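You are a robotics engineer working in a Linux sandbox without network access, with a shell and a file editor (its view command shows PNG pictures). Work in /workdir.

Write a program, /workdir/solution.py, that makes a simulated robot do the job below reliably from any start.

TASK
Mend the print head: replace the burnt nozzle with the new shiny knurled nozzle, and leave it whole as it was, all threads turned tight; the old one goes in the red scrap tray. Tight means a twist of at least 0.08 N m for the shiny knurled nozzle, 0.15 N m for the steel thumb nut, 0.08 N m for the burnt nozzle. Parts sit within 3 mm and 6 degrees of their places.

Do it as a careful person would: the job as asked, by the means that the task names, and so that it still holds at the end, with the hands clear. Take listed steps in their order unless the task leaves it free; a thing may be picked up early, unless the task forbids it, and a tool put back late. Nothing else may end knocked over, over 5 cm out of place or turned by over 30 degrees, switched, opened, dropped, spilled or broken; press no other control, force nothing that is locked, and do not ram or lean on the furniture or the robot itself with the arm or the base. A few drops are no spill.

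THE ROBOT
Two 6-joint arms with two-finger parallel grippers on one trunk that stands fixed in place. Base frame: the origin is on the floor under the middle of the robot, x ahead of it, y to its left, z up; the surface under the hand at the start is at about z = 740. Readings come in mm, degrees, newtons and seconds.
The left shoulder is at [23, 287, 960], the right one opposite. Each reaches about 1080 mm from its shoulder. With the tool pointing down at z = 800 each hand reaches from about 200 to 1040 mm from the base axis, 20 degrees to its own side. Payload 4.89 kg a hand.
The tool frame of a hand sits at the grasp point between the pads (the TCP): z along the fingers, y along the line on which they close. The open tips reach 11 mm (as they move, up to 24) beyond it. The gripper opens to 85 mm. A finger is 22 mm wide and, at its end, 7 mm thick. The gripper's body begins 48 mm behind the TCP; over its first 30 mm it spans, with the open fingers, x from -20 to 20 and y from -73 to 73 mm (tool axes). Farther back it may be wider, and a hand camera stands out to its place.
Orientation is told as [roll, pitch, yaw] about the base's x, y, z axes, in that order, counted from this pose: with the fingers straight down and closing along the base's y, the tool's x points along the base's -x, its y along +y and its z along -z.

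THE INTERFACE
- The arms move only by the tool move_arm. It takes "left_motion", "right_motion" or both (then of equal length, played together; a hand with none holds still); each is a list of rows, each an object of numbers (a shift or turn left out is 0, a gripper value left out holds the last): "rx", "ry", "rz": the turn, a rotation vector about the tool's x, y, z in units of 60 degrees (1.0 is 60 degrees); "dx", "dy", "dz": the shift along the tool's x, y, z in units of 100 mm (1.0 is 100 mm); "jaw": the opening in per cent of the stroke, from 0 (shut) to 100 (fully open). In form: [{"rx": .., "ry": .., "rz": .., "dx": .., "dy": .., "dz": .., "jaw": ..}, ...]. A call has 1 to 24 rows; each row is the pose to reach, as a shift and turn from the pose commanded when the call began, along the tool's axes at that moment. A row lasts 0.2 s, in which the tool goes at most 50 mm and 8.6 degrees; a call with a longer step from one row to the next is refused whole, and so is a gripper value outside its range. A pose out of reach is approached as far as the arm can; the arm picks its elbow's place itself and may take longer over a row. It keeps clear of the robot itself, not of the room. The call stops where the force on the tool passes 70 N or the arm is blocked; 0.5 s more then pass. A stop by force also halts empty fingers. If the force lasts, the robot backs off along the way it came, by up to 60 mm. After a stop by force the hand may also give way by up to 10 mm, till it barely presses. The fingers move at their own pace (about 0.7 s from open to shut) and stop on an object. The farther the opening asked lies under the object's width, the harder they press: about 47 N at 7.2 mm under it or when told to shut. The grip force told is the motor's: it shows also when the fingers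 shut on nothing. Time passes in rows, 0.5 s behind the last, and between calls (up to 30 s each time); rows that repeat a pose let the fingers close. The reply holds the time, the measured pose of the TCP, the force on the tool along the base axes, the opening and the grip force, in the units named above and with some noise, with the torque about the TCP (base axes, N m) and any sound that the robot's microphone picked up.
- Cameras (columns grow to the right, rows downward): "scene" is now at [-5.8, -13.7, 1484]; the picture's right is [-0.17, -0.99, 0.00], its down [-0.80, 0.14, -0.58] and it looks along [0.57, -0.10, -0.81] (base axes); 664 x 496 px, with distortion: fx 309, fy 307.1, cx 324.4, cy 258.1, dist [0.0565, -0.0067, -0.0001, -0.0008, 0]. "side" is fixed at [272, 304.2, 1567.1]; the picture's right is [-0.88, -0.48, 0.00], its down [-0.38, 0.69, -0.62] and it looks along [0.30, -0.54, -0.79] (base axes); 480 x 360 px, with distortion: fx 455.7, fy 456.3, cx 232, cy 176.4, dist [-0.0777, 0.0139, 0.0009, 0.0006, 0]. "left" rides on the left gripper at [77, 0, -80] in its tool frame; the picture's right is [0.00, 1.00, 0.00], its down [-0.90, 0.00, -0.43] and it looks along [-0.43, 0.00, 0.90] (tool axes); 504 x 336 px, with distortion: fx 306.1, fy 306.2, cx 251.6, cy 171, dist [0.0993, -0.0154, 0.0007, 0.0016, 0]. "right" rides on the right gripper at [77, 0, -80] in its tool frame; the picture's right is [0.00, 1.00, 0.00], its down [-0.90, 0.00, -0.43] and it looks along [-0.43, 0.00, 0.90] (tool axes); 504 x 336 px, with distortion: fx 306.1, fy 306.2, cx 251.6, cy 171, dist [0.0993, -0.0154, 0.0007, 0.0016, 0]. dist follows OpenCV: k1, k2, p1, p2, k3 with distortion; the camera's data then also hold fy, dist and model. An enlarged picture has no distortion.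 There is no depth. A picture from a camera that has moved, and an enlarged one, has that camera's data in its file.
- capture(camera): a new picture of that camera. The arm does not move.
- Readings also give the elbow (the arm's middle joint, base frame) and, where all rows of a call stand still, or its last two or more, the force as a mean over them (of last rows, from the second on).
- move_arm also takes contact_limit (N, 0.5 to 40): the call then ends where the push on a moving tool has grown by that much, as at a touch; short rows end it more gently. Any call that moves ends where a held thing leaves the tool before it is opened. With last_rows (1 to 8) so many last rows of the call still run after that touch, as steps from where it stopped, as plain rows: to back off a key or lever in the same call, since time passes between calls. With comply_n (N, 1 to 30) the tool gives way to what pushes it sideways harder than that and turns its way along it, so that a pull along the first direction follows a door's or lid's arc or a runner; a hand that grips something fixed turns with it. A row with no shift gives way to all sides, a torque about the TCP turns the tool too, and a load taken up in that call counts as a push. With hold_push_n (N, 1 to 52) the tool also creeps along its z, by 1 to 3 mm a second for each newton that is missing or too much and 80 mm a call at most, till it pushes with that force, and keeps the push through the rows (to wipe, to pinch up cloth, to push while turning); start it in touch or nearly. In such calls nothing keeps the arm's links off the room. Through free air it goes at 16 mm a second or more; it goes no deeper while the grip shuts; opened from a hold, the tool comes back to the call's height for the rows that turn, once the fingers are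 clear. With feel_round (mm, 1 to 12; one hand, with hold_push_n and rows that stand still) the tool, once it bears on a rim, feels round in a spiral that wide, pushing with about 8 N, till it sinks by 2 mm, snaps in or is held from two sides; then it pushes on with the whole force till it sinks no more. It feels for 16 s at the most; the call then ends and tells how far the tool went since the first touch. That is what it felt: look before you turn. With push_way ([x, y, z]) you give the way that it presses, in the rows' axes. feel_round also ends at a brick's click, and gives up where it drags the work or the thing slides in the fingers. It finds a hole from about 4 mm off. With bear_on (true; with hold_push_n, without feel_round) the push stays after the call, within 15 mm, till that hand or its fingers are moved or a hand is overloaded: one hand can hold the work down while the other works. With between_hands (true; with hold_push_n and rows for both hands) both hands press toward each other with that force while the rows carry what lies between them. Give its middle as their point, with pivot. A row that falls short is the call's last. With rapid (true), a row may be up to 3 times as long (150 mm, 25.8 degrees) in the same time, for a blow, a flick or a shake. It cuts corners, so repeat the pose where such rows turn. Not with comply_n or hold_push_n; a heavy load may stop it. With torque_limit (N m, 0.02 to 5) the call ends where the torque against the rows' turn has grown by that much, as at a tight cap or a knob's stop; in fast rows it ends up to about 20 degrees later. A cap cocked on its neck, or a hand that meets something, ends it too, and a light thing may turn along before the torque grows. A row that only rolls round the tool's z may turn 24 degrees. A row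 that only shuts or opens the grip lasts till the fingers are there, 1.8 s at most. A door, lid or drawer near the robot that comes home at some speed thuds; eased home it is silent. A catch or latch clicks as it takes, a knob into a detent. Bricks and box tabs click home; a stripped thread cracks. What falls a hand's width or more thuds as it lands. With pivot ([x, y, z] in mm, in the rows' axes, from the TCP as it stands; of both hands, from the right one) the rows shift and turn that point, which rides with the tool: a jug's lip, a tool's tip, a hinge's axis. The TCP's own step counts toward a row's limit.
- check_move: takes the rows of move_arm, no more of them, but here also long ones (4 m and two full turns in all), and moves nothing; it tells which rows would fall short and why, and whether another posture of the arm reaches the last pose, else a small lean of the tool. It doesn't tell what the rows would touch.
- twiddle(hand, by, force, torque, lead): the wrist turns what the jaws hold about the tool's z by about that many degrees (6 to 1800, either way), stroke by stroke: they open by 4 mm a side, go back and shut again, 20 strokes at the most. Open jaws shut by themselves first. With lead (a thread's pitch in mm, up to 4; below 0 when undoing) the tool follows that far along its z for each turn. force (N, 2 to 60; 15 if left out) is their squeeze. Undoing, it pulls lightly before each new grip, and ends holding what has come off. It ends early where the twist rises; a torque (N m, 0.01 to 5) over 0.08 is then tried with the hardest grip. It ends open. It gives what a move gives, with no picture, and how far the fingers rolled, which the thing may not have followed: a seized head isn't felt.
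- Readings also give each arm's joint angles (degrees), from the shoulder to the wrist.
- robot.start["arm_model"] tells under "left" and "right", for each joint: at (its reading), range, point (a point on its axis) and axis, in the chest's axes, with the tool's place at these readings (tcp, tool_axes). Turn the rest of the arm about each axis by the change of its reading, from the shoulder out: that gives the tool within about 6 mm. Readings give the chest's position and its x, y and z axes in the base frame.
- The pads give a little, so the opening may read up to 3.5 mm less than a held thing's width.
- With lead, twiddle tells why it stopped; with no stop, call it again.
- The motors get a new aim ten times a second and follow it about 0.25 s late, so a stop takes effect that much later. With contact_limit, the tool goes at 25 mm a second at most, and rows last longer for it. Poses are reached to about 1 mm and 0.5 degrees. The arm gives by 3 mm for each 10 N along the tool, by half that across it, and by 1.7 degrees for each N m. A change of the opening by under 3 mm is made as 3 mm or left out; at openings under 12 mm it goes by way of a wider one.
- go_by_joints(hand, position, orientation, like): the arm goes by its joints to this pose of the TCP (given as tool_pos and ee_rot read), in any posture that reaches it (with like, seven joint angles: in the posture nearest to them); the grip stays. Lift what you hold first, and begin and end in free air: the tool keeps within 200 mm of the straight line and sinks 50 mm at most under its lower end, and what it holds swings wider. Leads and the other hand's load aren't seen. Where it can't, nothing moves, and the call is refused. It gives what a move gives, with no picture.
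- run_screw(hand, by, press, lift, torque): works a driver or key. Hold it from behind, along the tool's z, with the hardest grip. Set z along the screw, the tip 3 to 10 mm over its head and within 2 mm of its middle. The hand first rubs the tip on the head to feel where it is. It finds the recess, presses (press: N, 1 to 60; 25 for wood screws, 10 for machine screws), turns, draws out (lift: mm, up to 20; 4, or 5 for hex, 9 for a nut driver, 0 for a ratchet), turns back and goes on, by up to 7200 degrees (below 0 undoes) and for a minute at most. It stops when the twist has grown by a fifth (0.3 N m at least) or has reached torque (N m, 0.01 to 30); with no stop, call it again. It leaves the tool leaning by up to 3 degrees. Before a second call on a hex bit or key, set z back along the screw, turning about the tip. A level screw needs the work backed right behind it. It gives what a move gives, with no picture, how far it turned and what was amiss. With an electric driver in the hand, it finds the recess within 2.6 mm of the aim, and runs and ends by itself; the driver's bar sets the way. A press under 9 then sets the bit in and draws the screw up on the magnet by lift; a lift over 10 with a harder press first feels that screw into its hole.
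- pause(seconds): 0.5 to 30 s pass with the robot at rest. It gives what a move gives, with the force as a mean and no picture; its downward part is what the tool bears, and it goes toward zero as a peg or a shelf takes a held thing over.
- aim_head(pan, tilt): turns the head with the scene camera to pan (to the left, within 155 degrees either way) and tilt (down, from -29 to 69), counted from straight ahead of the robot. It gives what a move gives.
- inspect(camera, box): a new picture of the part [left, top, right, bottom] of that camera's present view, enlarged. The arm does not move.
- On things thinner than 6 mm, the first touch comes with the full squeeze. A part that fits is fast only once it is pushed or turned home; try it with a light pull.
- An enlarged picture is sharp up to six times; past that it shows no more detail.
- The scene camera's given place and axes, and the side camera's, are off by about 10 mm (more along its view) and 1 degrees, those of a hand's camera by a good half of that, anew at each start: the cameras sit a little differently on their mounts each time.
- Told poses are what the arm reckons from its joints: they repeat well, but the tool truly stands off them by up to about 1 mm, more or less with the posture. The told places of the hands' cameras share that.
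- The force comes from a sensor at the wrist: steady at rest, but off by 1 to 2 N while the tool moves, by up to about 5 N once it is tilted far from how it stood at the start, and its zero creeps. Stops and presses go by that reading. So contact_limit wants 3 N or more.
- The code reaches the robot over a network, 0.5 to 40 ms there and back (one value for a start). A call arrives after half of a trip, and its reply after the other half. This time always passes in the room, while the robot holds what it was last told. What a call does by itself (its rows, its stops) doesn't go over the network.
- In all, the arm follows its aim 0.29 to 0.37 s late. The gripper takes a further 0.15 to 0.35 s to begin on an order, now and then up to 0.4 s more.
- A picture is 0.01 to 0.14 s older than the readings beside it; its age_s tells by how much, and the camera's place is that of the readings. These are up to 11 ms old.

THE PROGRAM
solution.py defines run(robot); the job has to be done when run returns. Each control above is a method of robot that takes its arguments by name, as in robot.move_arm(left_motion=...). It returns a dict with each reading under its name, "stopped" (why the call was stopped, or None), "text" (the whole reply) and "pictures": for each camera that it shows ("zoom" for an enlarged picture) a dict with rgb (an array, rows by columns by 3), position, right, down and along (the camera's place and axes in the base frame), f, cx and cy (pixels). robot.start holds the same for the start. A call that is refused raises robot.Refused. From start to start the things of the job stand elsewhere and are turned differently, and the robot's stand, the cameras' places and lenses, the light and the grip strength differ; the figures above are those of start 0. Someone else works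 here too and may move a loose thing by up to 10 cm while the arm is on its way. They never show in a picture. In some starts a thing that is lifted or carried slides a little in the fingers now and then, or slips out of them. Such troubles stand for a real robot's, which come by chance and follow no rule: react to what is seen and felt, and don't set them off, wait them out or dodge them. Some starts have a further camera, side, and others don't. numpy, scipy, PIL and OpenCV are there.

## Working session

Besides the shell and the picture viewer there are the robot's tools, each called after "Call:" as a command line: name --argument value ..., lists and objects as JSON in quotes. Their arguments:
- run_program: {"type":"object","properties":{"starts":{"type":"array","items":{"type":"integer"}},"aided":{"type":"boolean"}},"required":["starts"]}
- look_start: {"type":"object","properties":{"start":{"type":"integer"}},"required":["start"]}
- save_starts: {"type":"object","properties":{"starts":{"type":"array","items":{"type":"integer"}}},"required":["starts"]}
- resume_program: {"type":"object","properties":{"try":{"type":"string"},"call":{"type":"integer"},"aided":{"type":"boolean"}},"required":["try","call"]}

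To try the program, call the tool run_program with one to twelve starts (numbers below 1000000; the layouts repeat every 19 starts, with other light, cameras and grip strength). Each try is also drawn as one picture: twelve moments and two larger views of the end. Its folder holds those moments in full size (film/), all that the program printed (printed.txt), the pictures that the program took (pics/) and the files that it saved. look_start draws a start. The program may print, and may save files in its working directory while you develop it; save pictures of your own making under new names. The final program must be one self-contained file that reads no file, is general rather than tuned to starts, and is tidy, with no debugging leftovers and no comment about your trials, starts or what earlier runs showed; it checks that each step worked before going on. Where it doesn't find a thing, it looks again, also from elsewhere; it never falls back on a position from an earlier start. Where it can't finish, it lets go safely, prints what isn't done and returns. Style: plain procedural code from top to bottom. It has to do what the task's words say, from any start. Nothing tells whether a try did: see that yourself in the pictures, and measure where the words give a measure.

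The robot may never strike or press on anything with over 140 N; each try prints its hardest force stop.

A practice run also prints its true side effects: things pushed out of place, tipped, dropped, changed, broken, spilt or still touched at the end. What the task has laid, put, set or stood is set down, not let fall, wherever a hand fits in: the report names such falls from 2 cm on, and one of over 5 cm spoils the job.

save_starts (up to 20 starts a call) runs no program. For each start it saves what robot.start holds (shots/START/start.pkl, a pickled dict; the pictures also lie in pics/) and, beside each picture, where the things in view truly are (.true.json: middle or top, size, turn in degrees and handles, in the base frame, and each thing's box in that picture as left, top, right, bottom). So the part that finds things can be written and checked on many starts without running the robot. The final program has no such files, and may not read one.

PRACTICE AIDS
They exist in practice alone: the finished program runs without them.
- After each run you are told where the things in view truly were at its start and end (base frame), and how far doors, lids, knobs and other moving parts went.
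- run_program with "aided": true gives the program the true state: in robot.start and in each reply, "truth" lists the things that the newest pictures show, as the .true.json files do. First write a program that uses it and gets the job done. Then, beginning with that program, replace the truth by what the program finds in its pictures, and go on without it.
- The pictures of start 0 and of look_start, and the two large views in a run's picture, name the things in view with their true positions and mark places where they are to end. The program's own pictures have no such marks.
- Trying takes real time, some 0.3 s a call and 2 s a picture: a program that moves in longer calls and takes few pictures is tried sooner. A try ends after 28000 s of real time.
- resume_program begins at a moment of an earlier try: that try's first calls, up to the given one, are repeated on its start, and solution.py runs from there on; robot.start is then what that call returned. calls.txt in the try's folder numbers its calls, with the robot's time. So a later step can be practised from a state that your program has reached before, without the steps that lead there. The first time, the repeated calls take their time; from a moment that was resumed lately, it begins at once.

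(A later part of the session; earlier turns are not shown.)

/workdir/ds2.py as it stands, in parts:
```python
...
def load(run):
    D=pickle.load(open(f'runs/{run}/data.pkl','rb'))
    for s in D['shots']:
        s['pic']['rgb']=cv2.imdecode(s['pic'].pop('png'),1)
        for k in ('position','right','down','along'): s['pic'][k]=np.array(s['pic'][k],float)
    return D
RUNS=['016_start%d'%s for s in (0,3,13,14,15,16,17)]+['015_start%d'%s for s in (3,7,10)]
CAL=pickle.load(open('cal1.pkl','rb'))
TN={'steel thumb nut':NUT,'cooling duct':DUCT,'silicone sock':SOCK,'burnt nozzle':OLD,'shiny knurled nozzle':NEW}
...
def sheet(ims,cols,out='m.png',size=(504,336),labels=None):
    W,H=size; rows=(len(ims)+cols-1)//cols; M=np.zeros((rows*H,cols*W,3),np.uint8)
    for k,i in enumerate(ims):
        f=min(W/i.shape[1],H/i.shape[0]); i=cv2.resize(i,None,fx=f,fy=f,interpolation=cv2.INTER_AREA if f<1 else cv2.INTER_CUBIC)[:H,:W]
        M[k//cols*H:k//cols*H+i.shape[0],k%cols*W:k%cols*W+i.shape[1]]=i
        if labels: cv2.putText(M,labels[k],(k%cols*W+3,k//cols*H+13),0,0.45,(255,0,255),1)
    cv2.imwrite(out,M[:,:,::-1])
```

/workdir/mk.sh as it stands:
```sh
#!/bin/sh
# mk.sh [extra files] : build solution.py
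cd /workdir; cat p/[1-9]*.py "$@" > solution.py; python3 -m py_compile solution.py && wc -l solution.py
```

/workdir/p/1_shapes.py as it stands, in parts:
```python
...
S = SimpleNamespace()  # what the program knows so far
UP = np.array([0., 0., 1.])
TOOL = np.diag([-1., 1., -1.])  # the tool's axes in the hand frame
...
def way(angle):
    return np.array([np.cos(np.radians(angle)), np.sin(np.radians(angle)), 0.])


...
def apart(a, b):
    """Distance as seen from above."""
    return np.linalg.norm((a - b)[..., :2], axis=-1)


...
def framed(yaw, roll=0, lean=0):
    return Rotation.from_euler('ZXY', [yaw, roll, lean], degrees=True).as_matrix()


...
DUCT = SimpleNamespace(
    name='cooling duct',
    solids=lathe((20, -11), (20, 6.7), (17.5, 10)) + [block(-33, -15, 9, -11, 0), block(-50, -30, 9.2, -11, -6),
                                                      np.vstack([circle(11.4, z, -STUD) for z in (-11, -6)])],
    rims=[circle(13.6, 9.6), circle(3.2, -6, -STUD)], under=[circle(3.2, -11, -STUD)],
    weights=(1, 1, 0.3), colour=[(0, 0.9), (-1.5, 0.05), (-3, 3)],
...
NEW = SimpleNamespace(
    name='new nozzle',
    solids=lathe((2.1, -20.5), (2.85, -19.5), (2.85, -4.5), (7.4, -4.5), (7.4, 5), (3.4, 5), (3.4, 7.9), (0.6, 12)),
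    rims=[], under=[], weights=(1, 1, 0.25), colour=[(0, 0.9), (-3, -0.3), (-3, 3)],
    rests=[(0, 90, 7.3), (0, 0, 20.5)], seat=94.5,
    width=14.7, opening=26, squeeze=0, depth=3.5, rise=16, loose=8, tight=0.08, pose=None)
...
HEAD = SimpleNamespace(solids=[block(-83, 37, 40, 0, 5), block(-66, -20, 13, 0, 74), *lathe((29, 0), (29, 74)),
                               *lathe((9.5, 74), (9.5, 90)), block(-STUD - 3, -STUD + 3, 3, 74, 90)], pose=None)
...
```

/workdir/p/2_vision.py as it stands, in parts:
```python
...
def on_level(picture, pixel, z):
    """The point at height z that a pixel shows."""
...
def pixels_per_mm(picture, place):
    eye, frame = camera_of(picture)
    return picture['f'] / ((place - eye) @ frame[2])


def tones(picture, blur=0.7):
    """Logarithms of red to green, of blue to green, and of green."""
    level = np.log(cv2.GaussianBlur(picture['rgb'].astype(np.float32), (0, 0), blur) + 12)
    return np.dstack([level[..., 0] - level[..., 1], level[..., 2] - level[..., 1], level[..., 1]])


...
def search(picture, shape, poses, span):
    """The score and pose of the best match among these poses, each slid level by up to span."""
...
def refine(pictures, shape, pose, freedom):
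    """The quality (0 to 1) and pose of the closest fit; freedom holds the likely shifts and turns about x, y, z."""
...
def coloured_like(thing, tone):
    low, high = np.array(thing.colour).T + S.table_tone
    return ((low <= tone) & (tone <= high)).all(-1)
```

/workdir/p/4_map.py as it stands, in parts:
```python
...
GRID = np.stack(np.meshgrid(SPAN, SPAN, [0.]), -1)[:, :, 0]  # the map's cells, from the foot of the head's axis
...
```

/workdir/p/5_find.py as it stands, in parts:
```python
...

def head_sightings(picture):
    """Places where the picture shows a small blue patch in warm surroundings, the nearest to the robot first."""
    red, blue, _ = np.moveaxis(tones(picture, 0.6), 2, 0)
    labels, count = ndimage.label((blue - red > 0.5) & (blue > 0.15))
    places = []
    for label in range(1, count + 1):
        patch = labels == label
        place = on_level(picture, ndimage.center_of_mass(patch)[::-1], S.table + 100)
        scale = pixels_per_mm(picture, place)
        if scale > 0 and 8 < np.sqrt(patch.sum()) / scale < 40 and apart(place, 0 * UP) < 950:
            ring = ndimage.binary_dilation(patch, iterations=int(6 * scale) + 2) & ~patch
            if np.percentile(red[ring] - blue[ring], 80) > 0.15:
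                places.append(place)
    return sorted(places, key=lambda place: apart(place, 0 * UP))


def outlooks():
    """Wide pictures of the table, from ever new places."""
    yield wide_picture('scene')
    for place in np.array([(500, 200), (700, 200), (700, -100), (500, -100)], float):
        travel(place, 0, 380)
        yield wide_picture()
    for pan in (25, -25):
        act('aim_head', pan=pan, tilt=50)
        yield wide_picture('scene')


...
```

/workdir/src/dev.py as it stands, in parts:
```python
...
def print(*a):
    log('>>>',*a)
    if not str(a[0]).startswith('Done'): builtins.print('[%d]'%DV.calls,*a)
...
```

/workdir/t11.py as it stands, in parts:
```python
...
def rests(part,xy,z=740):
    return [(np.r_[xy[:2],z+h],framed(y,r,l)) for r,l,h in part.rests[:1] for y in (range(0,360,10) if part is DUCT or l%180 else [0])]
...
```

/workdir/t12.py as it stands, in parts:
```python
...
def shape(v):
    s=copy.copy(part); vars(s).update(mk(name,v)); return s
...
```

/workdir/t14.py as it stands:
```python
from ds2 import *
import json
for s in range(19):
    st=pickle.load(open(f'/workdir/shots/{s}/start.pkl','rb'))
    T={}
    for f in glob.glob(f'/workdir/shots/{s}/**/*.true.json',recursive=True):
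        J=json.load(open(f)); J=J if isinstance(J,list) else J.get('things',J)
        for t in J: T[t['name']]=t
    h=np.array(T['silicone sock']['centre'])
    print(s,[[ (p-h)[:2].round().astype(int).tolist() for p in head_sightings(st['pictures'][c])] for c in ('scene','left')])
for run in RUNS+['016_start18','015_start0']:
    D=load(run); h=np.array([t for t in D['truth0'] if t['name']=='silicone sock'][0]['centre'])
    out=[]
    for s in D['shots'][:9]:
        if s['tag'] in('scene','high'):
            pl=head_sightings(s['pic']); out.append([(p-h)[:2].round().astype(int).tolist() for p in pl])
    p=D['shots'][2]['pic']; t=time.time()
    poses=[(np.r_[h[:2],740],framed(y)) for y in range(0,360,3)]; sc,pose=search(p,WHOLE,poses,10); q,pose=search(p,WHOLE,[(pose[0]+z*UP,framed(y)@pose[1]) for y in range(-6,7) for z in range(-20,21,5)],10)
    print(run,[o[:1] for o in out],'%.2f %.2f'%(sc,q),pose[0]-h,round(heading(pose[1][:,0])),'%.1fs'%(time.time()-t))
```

```bash
cd /workdir; python3 - <<'E'
s=open('p/5_find.py').read()
i=s.index('def head_sightings'); j=s.index('def outlooks')
s=s[:i]+'''def head_sightings(picture):
    """Places where the picture shows a small round blue patch; those near the robot and next to orange come first."""
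    red, blue, _ = np.moveaxis(tones(picture, 0.6), 2, 0)
    blueness = blue - red
    labels, count = ndimage.label(blueness > np.maximum(0.25, 0.5 * ndimage.maximum_filter(blueness, 9)))
    found = []
    for label in range(1, count + 1):
        pixels = np.argwhere(labels == label)[:, ::-1]
        place = on_level(picture, pixels.mean(0), S.table + 100)
        scale, size = pixels_per_mm(picture, place), np.ptp(pixels, axis=0).max() + 1
        if 14 * scale < size < 45 * scale and len(pixels) > 0.3 * size ** 2 and apart(place, 0 * UP) < 950:
            around = ndimage.binary_dilation(labels == label, iterations=int(8 * scale) + 2)
            orange = np.percentile(-blueness[around], 90)
            found.append((apart(place, 0 * UP) - 400 * min(orange, 0.8), place))
    return [place for _, place in sorted(found, key=lambda each: each[0])]


'''+s[j:]
open('p/5_find.py','w').write(s)
s=open('t14.py').read()
s=s[:s.index("    p=D['shots'][2]")]+"    print(run,[o[:1] for o in out])\n"
open('t14.py','w').write(s)
E
python3 t14.py
```

```text
0 [[[126, -497], [107, -460]], [[-7, -1], [211, -55]]]
1 [[[9, 3], [195, -187], [273, -42], [148, -643]], []]
2 [[[-8, -5], [-643, -596], [120, -500]], [[0, 11], [223, -32]]]
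3 [[[-33, 4], [105, -170]], []]
4 [[[-534, -324], [-12, 15], [162, -169], [239, -29], [117, -612]], [[-4, -2], [167, -150]]]
5 [[[-9, -2], [147, -183], [225, -38], [411, -113]], [[-2, 3], [224, -49]]]
6 [[[-18, -5], [-494, -444], [156, -181], [238, -39], [427, -115]], [[273, -52]]]
7 [[[-498, -227], [156, -163], [240, -30]], [[1, 9], [237, -36]]]
8 [[[-18, 8], [139, -177], [211, -38]], [[-12, 6]]]
9 [[[2, 13], [174, -183], [248, -37], [102, -578], [449, -130]], [[-10, 14], [213, -38]]]
10 [[[-4, -1], [173, -184], [264, -43]], []]
11 [[[26, 7], [-595, 502], [177, -177], [259, -36], [146, -480]], [[1, 2]]]
12 [[[-12, -25], [140, -196], [215, -63], [115, -646], [395, -154]], [[-8, 2], [166, -150]]]
13 [[[-8, -2], [133, -190], [123, -515], [408, -126]], []]
14 [[[12, -9], [249, -62], [175, -201]], [[-2, 3], [223, -50]]]
15 [[[6, 15], [153, -171], [244, -37]], [[240, -63]]]
16 [[[217, -176], [302, -38], [194, -645]], [[5, 2]]]
17 [[[-563, 368], [36, 10], [196, -169]], []]
18 [[[-17, 9], [239, -36], [171, -172], [426, -131]], []]
016_start0 [[], [[4, -6]], [[-4, -1]], [[0, 6]], [[8, 2]]]
016_start3 [[[-33, 4]], [[-4, 3]], [[2, 7]], [[5, 1]], [[0, -3]]]
016_start13 [[[-8, -2]], [[-1, 2]], [[1, -1]], [[-2, -3]], [[-4, 1]]]
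016_start14 [[[13, -9]], [[-3, -3]], [[-2, 0]], [[1, 0]], [[1, -4]]]
016_start15 [[[6, 15]], [[4, -2]], [[-2, -2]], [[-2, 4]], [[4, 4]]]
016_start16 [[[23, 2]], [[0, 2]], [[4, 0]], [[3, -4]], [[-2, -2]]]
016_start17 [[[36, 10]], [[-5, -11]], [[-10, 1]], [[2, 6]], [[7, -6]]]
015_start3 [[[-33, 4]], [[-4, 3]], [[2, 7]], [[5, 1]], [[0, -3]]]
015_start7 [[[-3, 10]], [[-5, -1]], [[0, 5]], [[5, 0]], [[1, -5]]]
015_start10 [[[-4, -1]], [[-69, -102]], [[1, 1]], [[1, -1]], [[0, -1]]]
016_start18 [[[-17, 9]], [[-10, -1]], [[-1, 8]], [[9, -1]], [[-1, -11]]]
015_start0 [[], [[4, -6]], [[-4, -1]], [[0, 6]], [[8, 3]]]
```

```bash
cd /workdir; python3 - <<'E'
s=open('p/5_find.py').read()
s=s.replace("0.5 * ndimage.maximum_filter","0.3 * ndimage.maximum_filter")
s=s.replace("if 14 * scale < size < 45 * scale and len(pixels) > 0.3 * size ** 2 and apart(place, 0 * UP) < 950:","in_reach = 350 < place[0] < 850 and -300 < place[1] < 500\n        if in_reach and 14 * scale < size < 48 * scale and len(pixels) > 0.25 * size ** 2:")
open('p/5_find.py','w').write(s)
E
python3 t14.py | cut -c1-130; ./mk.sh src/dev.py
```

```text
0 [[[-6, -14]], [[-7, -1], [211, -55]]]
1 [[[10, 2], [195, -187]], []]
2 [[[-8, -5]], [[0, 11]]]
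3 [[[-33, 4], [105, -170]], []]
4 [[[-10, 15], [162, -169]], [[-4, -2], [167, -150]]]
5 [[[-8, -1], [147, -183], [225, -38]], [[-2, 3], [225, -49]]]
6 [[[-16, -4], [156, -181], [239, -39]], [[274, -52]]]
7 [[[-3, 10], [156, -163]], [[2, 9]]]
8 [[[-17, 8], [139, -177], [211, -38]], [[-12, 6]]]
9 [[[5, 13], [174, -183], [248, -38]], [[-10, 14], [213, -38]]]
10 [[[-4, -1], [173, -184]], []]
11 [[[28, 8], [177, -177]], [[1, 2]]]
12 [[[-12, -24], [140, -196], [215, -62]], [[-8, 2], [166, -150]]]
13 [[[-8, -2], [133, -190], [122, -457]], []]
14 [[[13, -9], [249, -62], [175, -201]], [[-2, 3], [223, -50]]]
15 [[[8, 15], [153, -171], [245, -37]], [[240, -63]]]
16 [[[24, 2], [217, -176], [302, -39]], [[5, 2], [268, -49]]]
17 [[[37, 11]], []]
18 [[[-17, 9], [239, -36], [171, -172]], []]
016_start0 [[[-6, -13]], [[4, -5]], [[-4, -1]], [[0, 6]], [[8, 2]]]
016_start3 [[[-33, 4]], [[-4, 3]], [[1, 7]], [[5, 1]], [[0, -3]]]
016_start13 [[[-7, -2]], [[-1, 3]], [[1, -1]], [[-2, -3]], [[-4, 1]]]
016_start14 [[[13, -9]], [[-2, -3]], [[-2, 0]], [[1, 0]], [[1, -4]]]
016_start15 [[[8, 15]], [[4, -1]], [[-2, -2]], [[-2, 4]], [[4, 4]]]
016_start16 [[[24, 2]], [[0, 2]], [[4, 0]], [[3, -4]], [[-2, -3]]]
016_start17 [[[37, 11]], [[-5, -11]], [[-10, 1]], [[2, 5]], [[7, -6]]]
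015_start3 [[[-33, 4]], [[-4, 3]], [[1, 7]], [[5, 1]], [[0, -3]]]
015_start7 [[[-3, 10]], [[-5, -1]], [[0, 5]], [[5, 0]], [[1, -5]]]
015_start10 [[[-4, -1]], [[-69, -102]], [[2, 1]], [[1, -1]], [[0, -1]]]
016_start18 [[[-17, 10]], [[-10, -1]], [[-1, 8]], [[9, -1]], [[-1, -11]]]
015_start0 [[[-6, -13]], [[4, -5]], [[-4, -1]], [[0, 6]], [[8, 2]]]
1172 solution.py
```

Call:
run_program --starts '[14]' --aided true

```text
start 14: the program ran to its end; ended at 667 s after 215 calls; force stops 0; side effects: none; picture: runs/019_start14/film.png
truly, at the start (base frame, mm): cooling duct middle [565.0, -10.0, 824.0], turned -90.0 degrees; shiny knurled nozzle middle [619.0, -122.0, 747.0], turned -40.0 degrees; silicone sock middle [565.0, 13.0, 831.0], turned -90.0 degrees; steel thumb nut middle [565.0, -41.0, 826.0], turned -90.0 degrees; burnt nozzle middle [565.0, 13.0, 831.0], turned -90.0 degrees; red scrap tray top [445.0, 80.0, 744.0], turned -90.0 degrees; sun gear middle [492.0, -230.0, 776.0], turned -90.0 degrees; planet gear middle [423.0, -195.0, 751.0], turned -90.0 degrees; ring gear middle [610.0, -240.0, 746.0], turned -90.0 degrees; nozzle stand middle [450.0, -95.0, 752.0], turned -90.0 degrees; planet gear middle [423.0, -270.0, 751.0], turned -79.0 degrees; hand crank middle [490.0, -327.0, 757.0], turned -94.0 degrees; planet gear middle [423.0, -345.0, 751.0], turned -68.0 degrees; print head leaflet middle [823.0, -72.0, 873.0], turned -86.0 degrees; scrap tray middle [445.0, 80.0, 752.0], turned -90.0 degrees; gearbox base middle [605.0, -426.0, 769.0], turned -90.0 degrees
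truly, at the end (base frame, mm): cooling duct middle [665.0, -49.0, 750.0], turned -60.0 degrees; shiny knurled nozzle middle [619.0, -122.0, 747.0], turned -40.0 degrees; silicone sock middle [625.0, 96.0, 752.0], turned 176.0 degrees; steel thumb nut middle [564.0, 101.0, 747.0], turned -146.0 degrees; burnt nozzle middle [442.0, 78.0, 761.0], turned 120.0 degrees; red scrap tray top [445.0, 80.0, 744.0], turned -90.0 degrees; sun gear middle [492.0, -230.0, 776.0], turned -90.0 degrees; planet gear middle [420.0, -193.0, 751.0], turned -90.0 degrees; planet gear middle [423.0, -270.0, 751.0], turned -79.0 degrees; nozzle stand middle [450.0, -95.0, 752.0], turned -90.0 degrees; planet gear middle [423.0, -345.0, 751.0], turned -68.0 degrees; hand crank middle [490.0, -327.0, 757.0], turned -94.0 degrees; skate bearing middle [420.0, -583.0, 755.0], turned -90.0 degrees; skate bearing middle [420.0, -529.0, 755.0], turned -90.0 degrees; ring gear middle [610.0, -240.0, 746.0], turned -90.0 degrees; bearing stand middle [420.0, -610.0, 748.0], turned -90.0 degrees
[144] Could not screw in the new nozzle: the jaws shut to 0 mm, not on the new nozzle.
[157] Could not screw in the new nozzle: the jaws shut to 0 mm, not on the new nozzle.
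[170] Could not screw in the new nozzle: the jaws shut to 0 mm, not on the new nozzle.
[183] Could not screw in the new nozzle: the jaws shut to 0 mm, not on the new nozzle.
[196] Could not screw in the new nozzle: the jaws shut to 0 mm, not on the new nozzle.
[209] Could not screw in the new nozzle: the jaws shut to 0 mm, not on the new nozzle.
[215] Not done: screw in the new nozzle; press on the silicone sock; put on the cooling duct; screw on the thumb nut; see that the burnt nozzle lies in the scrap tray.
```

```bash
cd /workdir; cut -c1-230 runs/019_start14/log.txt | head -70
```

```text
[7 8] find_head ('[0. 0. 0.] tilt 0.0 az 0 yaw 90.0', array([565.02,  14.63, 740.  ]), 'q[]')
[16 25] calibrate (array([-1.88,  1.81, -1.7 , -0.47,  0.16,  0.18]), array([564.16,  11.74, 740.  ]), np.float64(90.03))
[34 49] calibrate (array([-1.47,  0.2 , -1.78, -0.12,  0.24,  0.22]), array([564.18,  11.85, 740.  ]), np.float64(90.06))
[38 57]     move_arm stopped in row 14 (left hand): touch F [0.1, 1.2, 0.7] M 0.0 w 0.0 z 857.7
[38 57] calibrate (array([-1.48,  0.2 , -1.77, -0.12,  0.24,  0.22]), array([564.18,  11.85, 740.  ]), np.float64(90.06))
[47 72] survey [ 0.14 -0.19  5.12]
[47 72] >>> Done: find and measure the head.
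[52 147]     twiddle fingers rolled: -870.0 | strokes: 6 F [0.0, 0.2, -0.3] M -0.02 w 32.9 z 853.9
[53 223]     twiddle fingers rolled: -900.0 | strokes: 6 F [-0.1, 0.5, 0.5] M 0.0 w 32.9 z 856.5
[54 268]     twiddle fingers rolled: -540.0 | strokes: 4 | stopped: it has come off its thread and is still held F [-0.4, 0.3, -0.4] M -0.01 w 22.0 z 863.4
[56 270] free_spot:thumb nut (array([ 0., 90.,  0.]), 270)
[61 282]     move_arm stopped in row 12 (left hand): touch F [-0.6, 0.6, 0.4] M 0.0 w 22.0 z 772.6
[61 282] release thumb nut low 1.2 at [ -0.58 143.65 -77.79]
[68 291] examine:thumb nut [-1. 90.  1.] -> [-1.33 88.14  8.56] tilt 4.1 az -84 yaw 1.2 q[0.52 0.23 0.28] err [-1.16 -0.91  0.06] truetilt 0
[68 291] >>> Done: take off the thumb nut.
[73 303] free_spot:cooling duct (array([ 90., -42.,   0.]), 120)
[77 310]     move_arm stopped in row 13 (left hand): touch F [-0.6, -0.2, 1.2] M 0.0 w 39.9 z 767.8
[77 310] release cooling duct low -0.3 at [ 89.84 -42.07 -74.3 ]
[84 324] examine:cooling duct [101. -62.  -0.] -> [ 88.31 -43.    11.24] tilt 0.6 az -25 yaw 120.3 q[0.56 0.35] err [-1.05 -1.74  0.53] truetilt 0
[84 324] >>> Done: take off the cooling duct.
[90 335]     move_arm heard: pop F [-0.7, 0.2, -0.6] M -0.03 w 25.9 z 883.5
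[90 335] free_spot:silicone sock (array([60., 84.,  0.]), 240)
[94 344]     move_arm stopped in row 13 (left hand): touch F [0.3, 0.3, -0.1] M 0.01 w 25.9 z 771.8
[94 344] release silicone sock low 0.2 at [ 60.22  84.45 -77.78]
[101 353] examine:silicone sock [60. 84.  0.] -> [59.33 82.65 12.09] tilt 0.7 az 47 yaw 6.5 q[0.79 0.38] err [-1.49 -1.49  0.74] truetilt 0
[101 353] >>> Done: take off the silicone sock.
[101 353] likely_places:scrap tray ([[-118.0, 62.0], [-64.0, -340.0]], 'true', array([-119.,   68.,   12.]))
[107 365] examine:scrap tray [-118.   62.    0.] -> [-120.75   66.55   13.12] tilt 2.9 az -72 yaw 89.2 q[0.40] err [-1.58 -1.58  0.62] truetilt 0
[112 449]     twiddle fingers rolled: -871.0 | strokes: 7 F [-0.5, 0.2, -0.3] M -0.03 w 22.4 z 856.7
[113 507]     twiddle fingers rolled: -720.0 | strokes: 5 | stopped: it has come off its thread and is still held F [-0.6, 1.0, -1.0] M -0.03 w 14.7 z 863.7
[121 521] examine:scrap tray [-121.   67.   -1.] -> [-120.77   66.39   13.32] tilt 3.4 az -73 yaw 89.5 q[0.45] err [-1.6  -1.74  0.82] truetilt 0
[125 529]     move_arm stopped in row 14 (left hand): touch F [-0.2, 0.2, 0.7] M -0.02 w 14.7 z 784.2
[125 529] release burnt nozzle low 3.3 at [-121.11   66.72  -70.7 ]
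[133 542] examine:burnt nozzle [-121.   67.    3.] -> [-123.19   64.59   24.88] tilt 0.9 az 24 yaw -13.8 q[0.65] err [-1.07 -1.59 -0.37] truetilt 0
[133 542] >>> Done: put the burnt nozzle in the scrap tray.
[133 542] likely_places:new nozzle ([[-138.0, -196.0], [274.0, -68.0], [276.0, -102.0], [-78.0, -228.0], [48.0, -128.0]], 'true', array([  55., -134.,    7.]))
[138 552] examine:new nozzle [-138. -196.    0.] -> [-139.09 -204.25   27.95] tilt 1.6 az 102 yaw 8.6 q[0.19 0.40] err [-193.89  -70.53   16.71] truetilt 90
[138 552] plan_grip:new nozzle (array([-120.,    0.,    0.]), array([ -0. ,  -0. , -20.4]), 0, None)
[144 562] >>> Could not screw in the new nozzle: the jaws shut to 0 mm, not on the new nozzle.
[151 571] examine:new nozzle [-138. -206.    7.] -> [-139.   -204.67   26.59] tilt 5.2 az 109 yaw -1.5 q[0.33 0.17 0.40] err [-193.69  -71.19   15.36] truetilt 90
[151 571] plan_grip:new nozzle (array([-120.,    0.,    0.]), array([ -0. ,  -0. , -20.4]), 0, None)
[157 582] >>> Could not screw in the new nozzle: the jaws shut to 0 mm, not on the new nozzle.
[164 591] examine:new nozzle [-138. -207.    6.] -> [-142.14 -202.95   27.78] tilt 3.1 az 127 yaw 13.2 q[0.32 0.17 0.38] err [-196.82  -69.29   16.53] truetilt 90
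[164 591] plan_grip:new nozzle (array([-120.,    0.,    0.]), array([ -0. ,  -0. , -20.4]), 0, None)
[170 601] >>> Could not screw in the new nozzle: the jaws shut to 0 mm, not on the new nozzle.
[177 610] examine:new nozzle [-141. -204.    7.] -> [-142.31 -202.32   29.38] tilt 2.3 az 131 yaw 12.5 q[0.32 0.19 0.41] err [-197.02  -68.6    18.13] truetilt 90
[177 610] plan_grip:new nozzle (array([-120.,    0.,    0.]), array([ -0. ,  -0. , -20.4]), 0, None)
[183 621] >>> Could not screw in the new nozzle: the jaws shut to 0 mm, not on the new nozzle.
[190 630] examine:new nozzle [-141. -203.    9.] -> [-142.33 -202.08   28.8 ] tilt 0.9 az -100 yaw 12.5 q[0.32 0.20 0.42] err [-197.15  -68.17   17.55] truetilt 90
[190 630] plan_grip:new nozzle (array([-120.,    0.,    0.]), array([ -0. ,  -0. , -20.4]), 0, None)
[196 640] >>> Could not screw in the new nozzle: the jaws shut to 0 mm, not on the new nozzle.
[203 649] examine:new nozzle [-141. -203.    8.] -> [-142.2  -202.85   27.24] tilt 3.2 az 118 yaw 13.5 q[0.33 0.17 0.37] err [-196.91  -69.22   16.  ] truetilt 90
[203 649] plan_grip:new nozzle (array([-120.,    0.,    0.]), array([ -0. ,  -0. , -20.4]), 0, None)
[209 659] >>> Could not screw in the new nozzle: the jaws shut to 0 mm, not on the new nozzle.
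[215 667] >>> Not done: screw in the new nozzle; press on the silicone sock; put on the cooling duct; screw on the thumb nut; see that the burnt nozzle lies in the scrap tray.
```

```bash
cd /workdir; cat > t16.py <<'E'
from ds2 import *
D=load('019_start14')
A=np.array([(s['pic']['position']-s['tcp'])@s['R'] for s in D['shots'][2:]]); print(A.mean(0),A.std(0))
A=np.array([(s['pic']['position']-s['tcp'])-s['R']@A.mean(0) for s in D['shots'][2:]]); print(A.mean(0),A.std(0))
for run in RUNS[:7]:
    D=load(run); S.mount_error=CAL[run][:6]; out=[]
    for i,s in enumerate(D['shots']):
        if s['tag']=='landed' and D['shots'][i+1]['tag'][6:] in TN and 'burnt' not in D['shots'][i+1]['tag']:
            n=D['shots'][i+1]['tag'][6:]; part=TN[n]; t=s['truth'][n]; c=np.array(t['centre']); fr=framed(t['yaw']+180)
            if part is DUCT: c=c-22.5*way(t['yaw'])
            r=[]
            for p in (s['pic'],D['shots'][i+1]['pic']):
                sc,pose=search(p,part,[(np.r_[c[:2],740+part.rests[0][2]],fr)],5); q,pose=refine([p],part,pose,[2,2,0,0,0,3]); r.append(pose[0])
            out.append('%s hand %s after %s vs truth %s'%(n[-4:],(r[0]-s['tcp'])[:2],(r[1]-r[0])[:2],(r[1]-c)[:2]))
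    print(run,CAL[run][6:8]); print('   '+'\n   '.join(out))
E
python3 t16.py
```

```text
[-76.49   0.12  80.02] [0.8  0.98 0.16]
[-0.33 -1.11  0.  ] [0.38 0.35 0.16]
016_start0 [1.71 0.33]
    nut hand [1.2  0.36] after [ 0.42 -0.23] vs truth [1.72 0.53]
   duct hand [1.17 0.94] after [ 0.16 -0.22] vs truth [1.78 0.84]
   sock hand [1.54 0.23] after [ 0.12 -0.14] vs truth [1.96 0.39]
016_start3 [0.72 1.26]
    nut hand [0.72 1.51] after [0.   0.07] vs truth [1.02 1.28]
   duct hand [0.76 1.56] after [-0.32 -0.02] vs truth [0.34 1.04]
   sock hand [1.01 0.94] after [-0.04  0.29] vs truth [0.57 1.32]
016_start13 [-1.31  0.06]
    nut hand [-0.49  0.44] after [0.04 0.32] vs truth [-1.15  0.47]
   duct hand [-1.55 -0.98] after [-0.11  0.12] vs truth [-1.31 -0.57]
   sock hand [-1.15  0.62] after [-0.17  0.02] vs truth [-0.92  0.25]
016_start14 [-0.75 -1.01]
    nut hand [-0.68 -1.49] after [-0.37 -0.24] vs truth [-1.46 -1.03]
   duct hand [-0.98 -2.24] after [-0.16 -0.29] vs truth [-1.39 -2.04]
   sock hand [-0.33 -0.87] after [-0.39 -0.41] vs truth [-1.22 -1.28]
016_start15 [0.76 0.72]
    nut hand [0.52 0.43] after [ 0.12 -0.05] vs truth [ 0.85 -0.02]
   duct hand [0.68 0.56] after [ 0.23 -0.03] vs truth [0.42 1.35]
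   sock hand [1.19 1.19] after [0.22 0.  ] vs truth [0.71 0.99]
016_start16 [ 1.05 -0.5 ]
    nut hand [1.35 0.56] after [ 0.31 -0.52] vs truth [ 1.35 -1.25]
   duct hand [ 0.71 -0.21] after [ 0.81 -0.12] vs truth [ 1.11 -0.94]
   sock hand [0.91 0.02] after [ 0.42 -0.03] vs truth [ 1.73 -0.4 ]
016_start17 [-1.   -0.64]
    nut hand [-1.04 -0.79] after [0.11 0.1 ] vs truth [-0.83 -0.88]
   duct hand [-0.57 -0.94] after [-0.36 -0.16] vs truth [-1.14 -1.52]
   sock hand [-1.05 -0.88] after [ 0.08 -0.42] vs truth [-0.87 -0.8 ]
```

```bash
cd /workdir; cat > t16.py <<'E'
from ds2 import *
for run in ['019_start14']+RUNS[:7]:
    D=load(run); sh=[s for s in D['shots'][2:] if s['pic']['position'][2]<1300]
    R=np.array([s['R']@(TOOL if run<'019' else np.eye(3)) for s in sh]); d=np.array([s['pic']['position']-s['tcp'] for s in sh])
    A=np.concatenate([R,np.tile(np.eye(3),(len(R),1,1))],2).reshape(-1,6); x=np.linalg.lstsq(A,d.ravel(),rcond=1e-3)[0]; res=(d.ravel()-A@x).reshape(-1,3)
    F=np.array([np.array([s['pic'][k] for k in('right','down','along')])@r for s,r in zip(sh,R)]); rv=Rotation.from_matrix(F); m=rv.mean(); e=np.einsum('nij,nj->ni',R,(m.inv()*rv).as_rotvec(degrees=True))
    print(run,x,'res sd',res.std(0),'max',abs(res).max(0),'rot mean',e.mean(0),'sd',e.std(0), CAL[run][6:8] if run in CAL else '')
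print(sh[5]['pic']['right'].tolist(),sh[5]['pic']['position'].tolist(),sh[5]['tcp'].tolist())
for s,r in list(zip(sh,res))[:30]: print(s['tag'],r,end='; ')
E
python3 t16.py
```

```text
019_start14 [-76.97  -0.03  72.27  -0.37  -1.28   7.75] res sd [0.16 0.16 0.16] max [0.39 0.35 0.38] rot mean [ 0.07 -0.04 -0.  ] sd [0.03 0.04 0.03] 
016_start0 [-76.92  -0.01  80.01   1.34   0.26   0.  ] res sd [0.15 0.18 0.15] max [0.48 0.43 0.48] rot mean [-0.01  0.03 -0.  ] sd [0.03 0.03 0.03] [1.71 0.33]
016_start3 [-76.95   0.    79.89   0.71   1.17   0.08] res sd [0.18 0.16 0.15] max [0.64 0.54 0.34] rot mean [ 0.01  0.05 -0.  ] sd [0.03 0.03 0.03] [0.72 1.26]
016_start13 [-76.91  -0.    79.89  -1.15  -0.24   0.11] res sd [0.16 0.14 0.16] max [0.39 0.31 0.4 ] rot mean [-0.03 -0.03  0.01] sd [0.03 0.04 0.03] [-1.31  0.06]
016_start14 [-76.92   0.02  79.96  -0.36  -1.24   0.  ] res sd [0.15 0.16 0.14] max [0.48 0.4  0.4 ] rot mean [ 0.08 -0.05  0.  ] sd [0.03 0.03 0.03] [-0.75 -1.01]
016_start15 [-76.92  -0.01  79.98   0.61   0.74  -0.02] res sd [0.18 0.18 0.15] max [0.47 0.55 0.36] rot mean [ 0.02  0.05 -0.01] sd [0.03 0.03 0.03] [0.76 0.72]
016_start16 [-76.9   -0.03  79.81   0.98  -0.09   0.15] res sd [0.15 0.16 0.15] max [0.41 0.36 0.36] rot mean [0.07 0.11 0.  ] sd [0.03 0.03 0.04] [ 1.05 -0.5 ]
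016_start17 [-77.52   0.01  79.84  -0.6   -0.77  -0.09] res sd [0.18 0.16 0.16] max [0.58 0.39 0.61] rot mean [ 0.03 -0.05 -0.  ] sd [0.03 0.03 0.03] [-1.   -0.64]
[0.282, -0.9594, -0.0025] [739.1, -43.0, 1069.7] [665.1, -64.1, 990.0]
high zoom [ 0.   -0.09 -0.11]; high [-0.03  0.08 -0.08]; high zoom [-0.03  0.08 -0.08]; high [ 0.   -0.11  0.02]; high zoom [ 0.   -0.11  0.02]; high [ 0.11  0.39 -0.05]; high zoom [ 0.11  0.39 -0.05]; low zoom [0.34 0.26 0.05]; low zoom [-0.16 -0.04  0.25]; low zoom [-0.19  0.02  0.15]; low zoom [-0.1  -0.09  0.19]; off [0.23 0.06 0.06]; off hard [ 0.23  0.06 -0.04]; carried [ 0.17 -0.03  0.15]; landed [-0.26  0.17  0.05]; table steel thumb nut [0.02 0.07 0.22]; head nonut [ 0.02 -0.27 -0.01]; seated [0.02 0.07 0.22]; carried [-0.15  0.13  0.25]; landed [ 0.04  0.16 -0.15]; table cooling duct [ 0.22 -0.3   0.05]; head noduct [-0.05  0.01 -0.25]; seated [-0.25  0.01  0.25]; off [-0.05 -0.19  0.25]; carried [-0.02  0.13 -0.05]; landed [-0.12 -0.17 -0.05]; table silicone sock [-0.12 -0.27 -0.05]; head nosock [0.02 0.08 0.15]; off [-0.07 -0.21  0.15]; off hard [-0.14 -0.1   0.28]; 
```

```bash
cd /workdir; cat > vm.py <<'E'
from ds2 import *
def getmap(m):
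    S.bare=np.unpackbits(m['bare'])[:GRID.shape[0]**2].reshape(GRID.shape[:2])>0; S.colours=m['colours'].astype(np.float32); S.clutter=m['clutter'].astype(float); HEAD.pose=m['head']; S.table_tone=m['tone']
def pic():
    c=S.colours; g=np.exp(c[...,2]); rgb=(np.dstack([g*np.exp(c[...,0]),g,g*np.exp(c[...,1])])-12); rgb=np.nan_to_num(rgb).clip(0,255).astype(np.uint8)
    b=np.dstack([S.clutter.clip(0,120)*2,S.bare*150,coloured_like(NEW,c)*255]).astype(np.uint8)
    return [np.ascontiguousarray(i.transpose(1,0,2)[::-1,::-1]) for i in (rgb,b)]
if __name__=='__main__':
    ims=[]
    for run in sys.argv[1:]:
        D=load(run)
        for m in D['maps'][:1]: getmap(m); ims+=pic()
    n=len(ims); sheet(ims,min(n,4),size=(682,682) if n<=2 else (450,450))
E
python3 vm.py 019_start14
```

```text
(no output)
```

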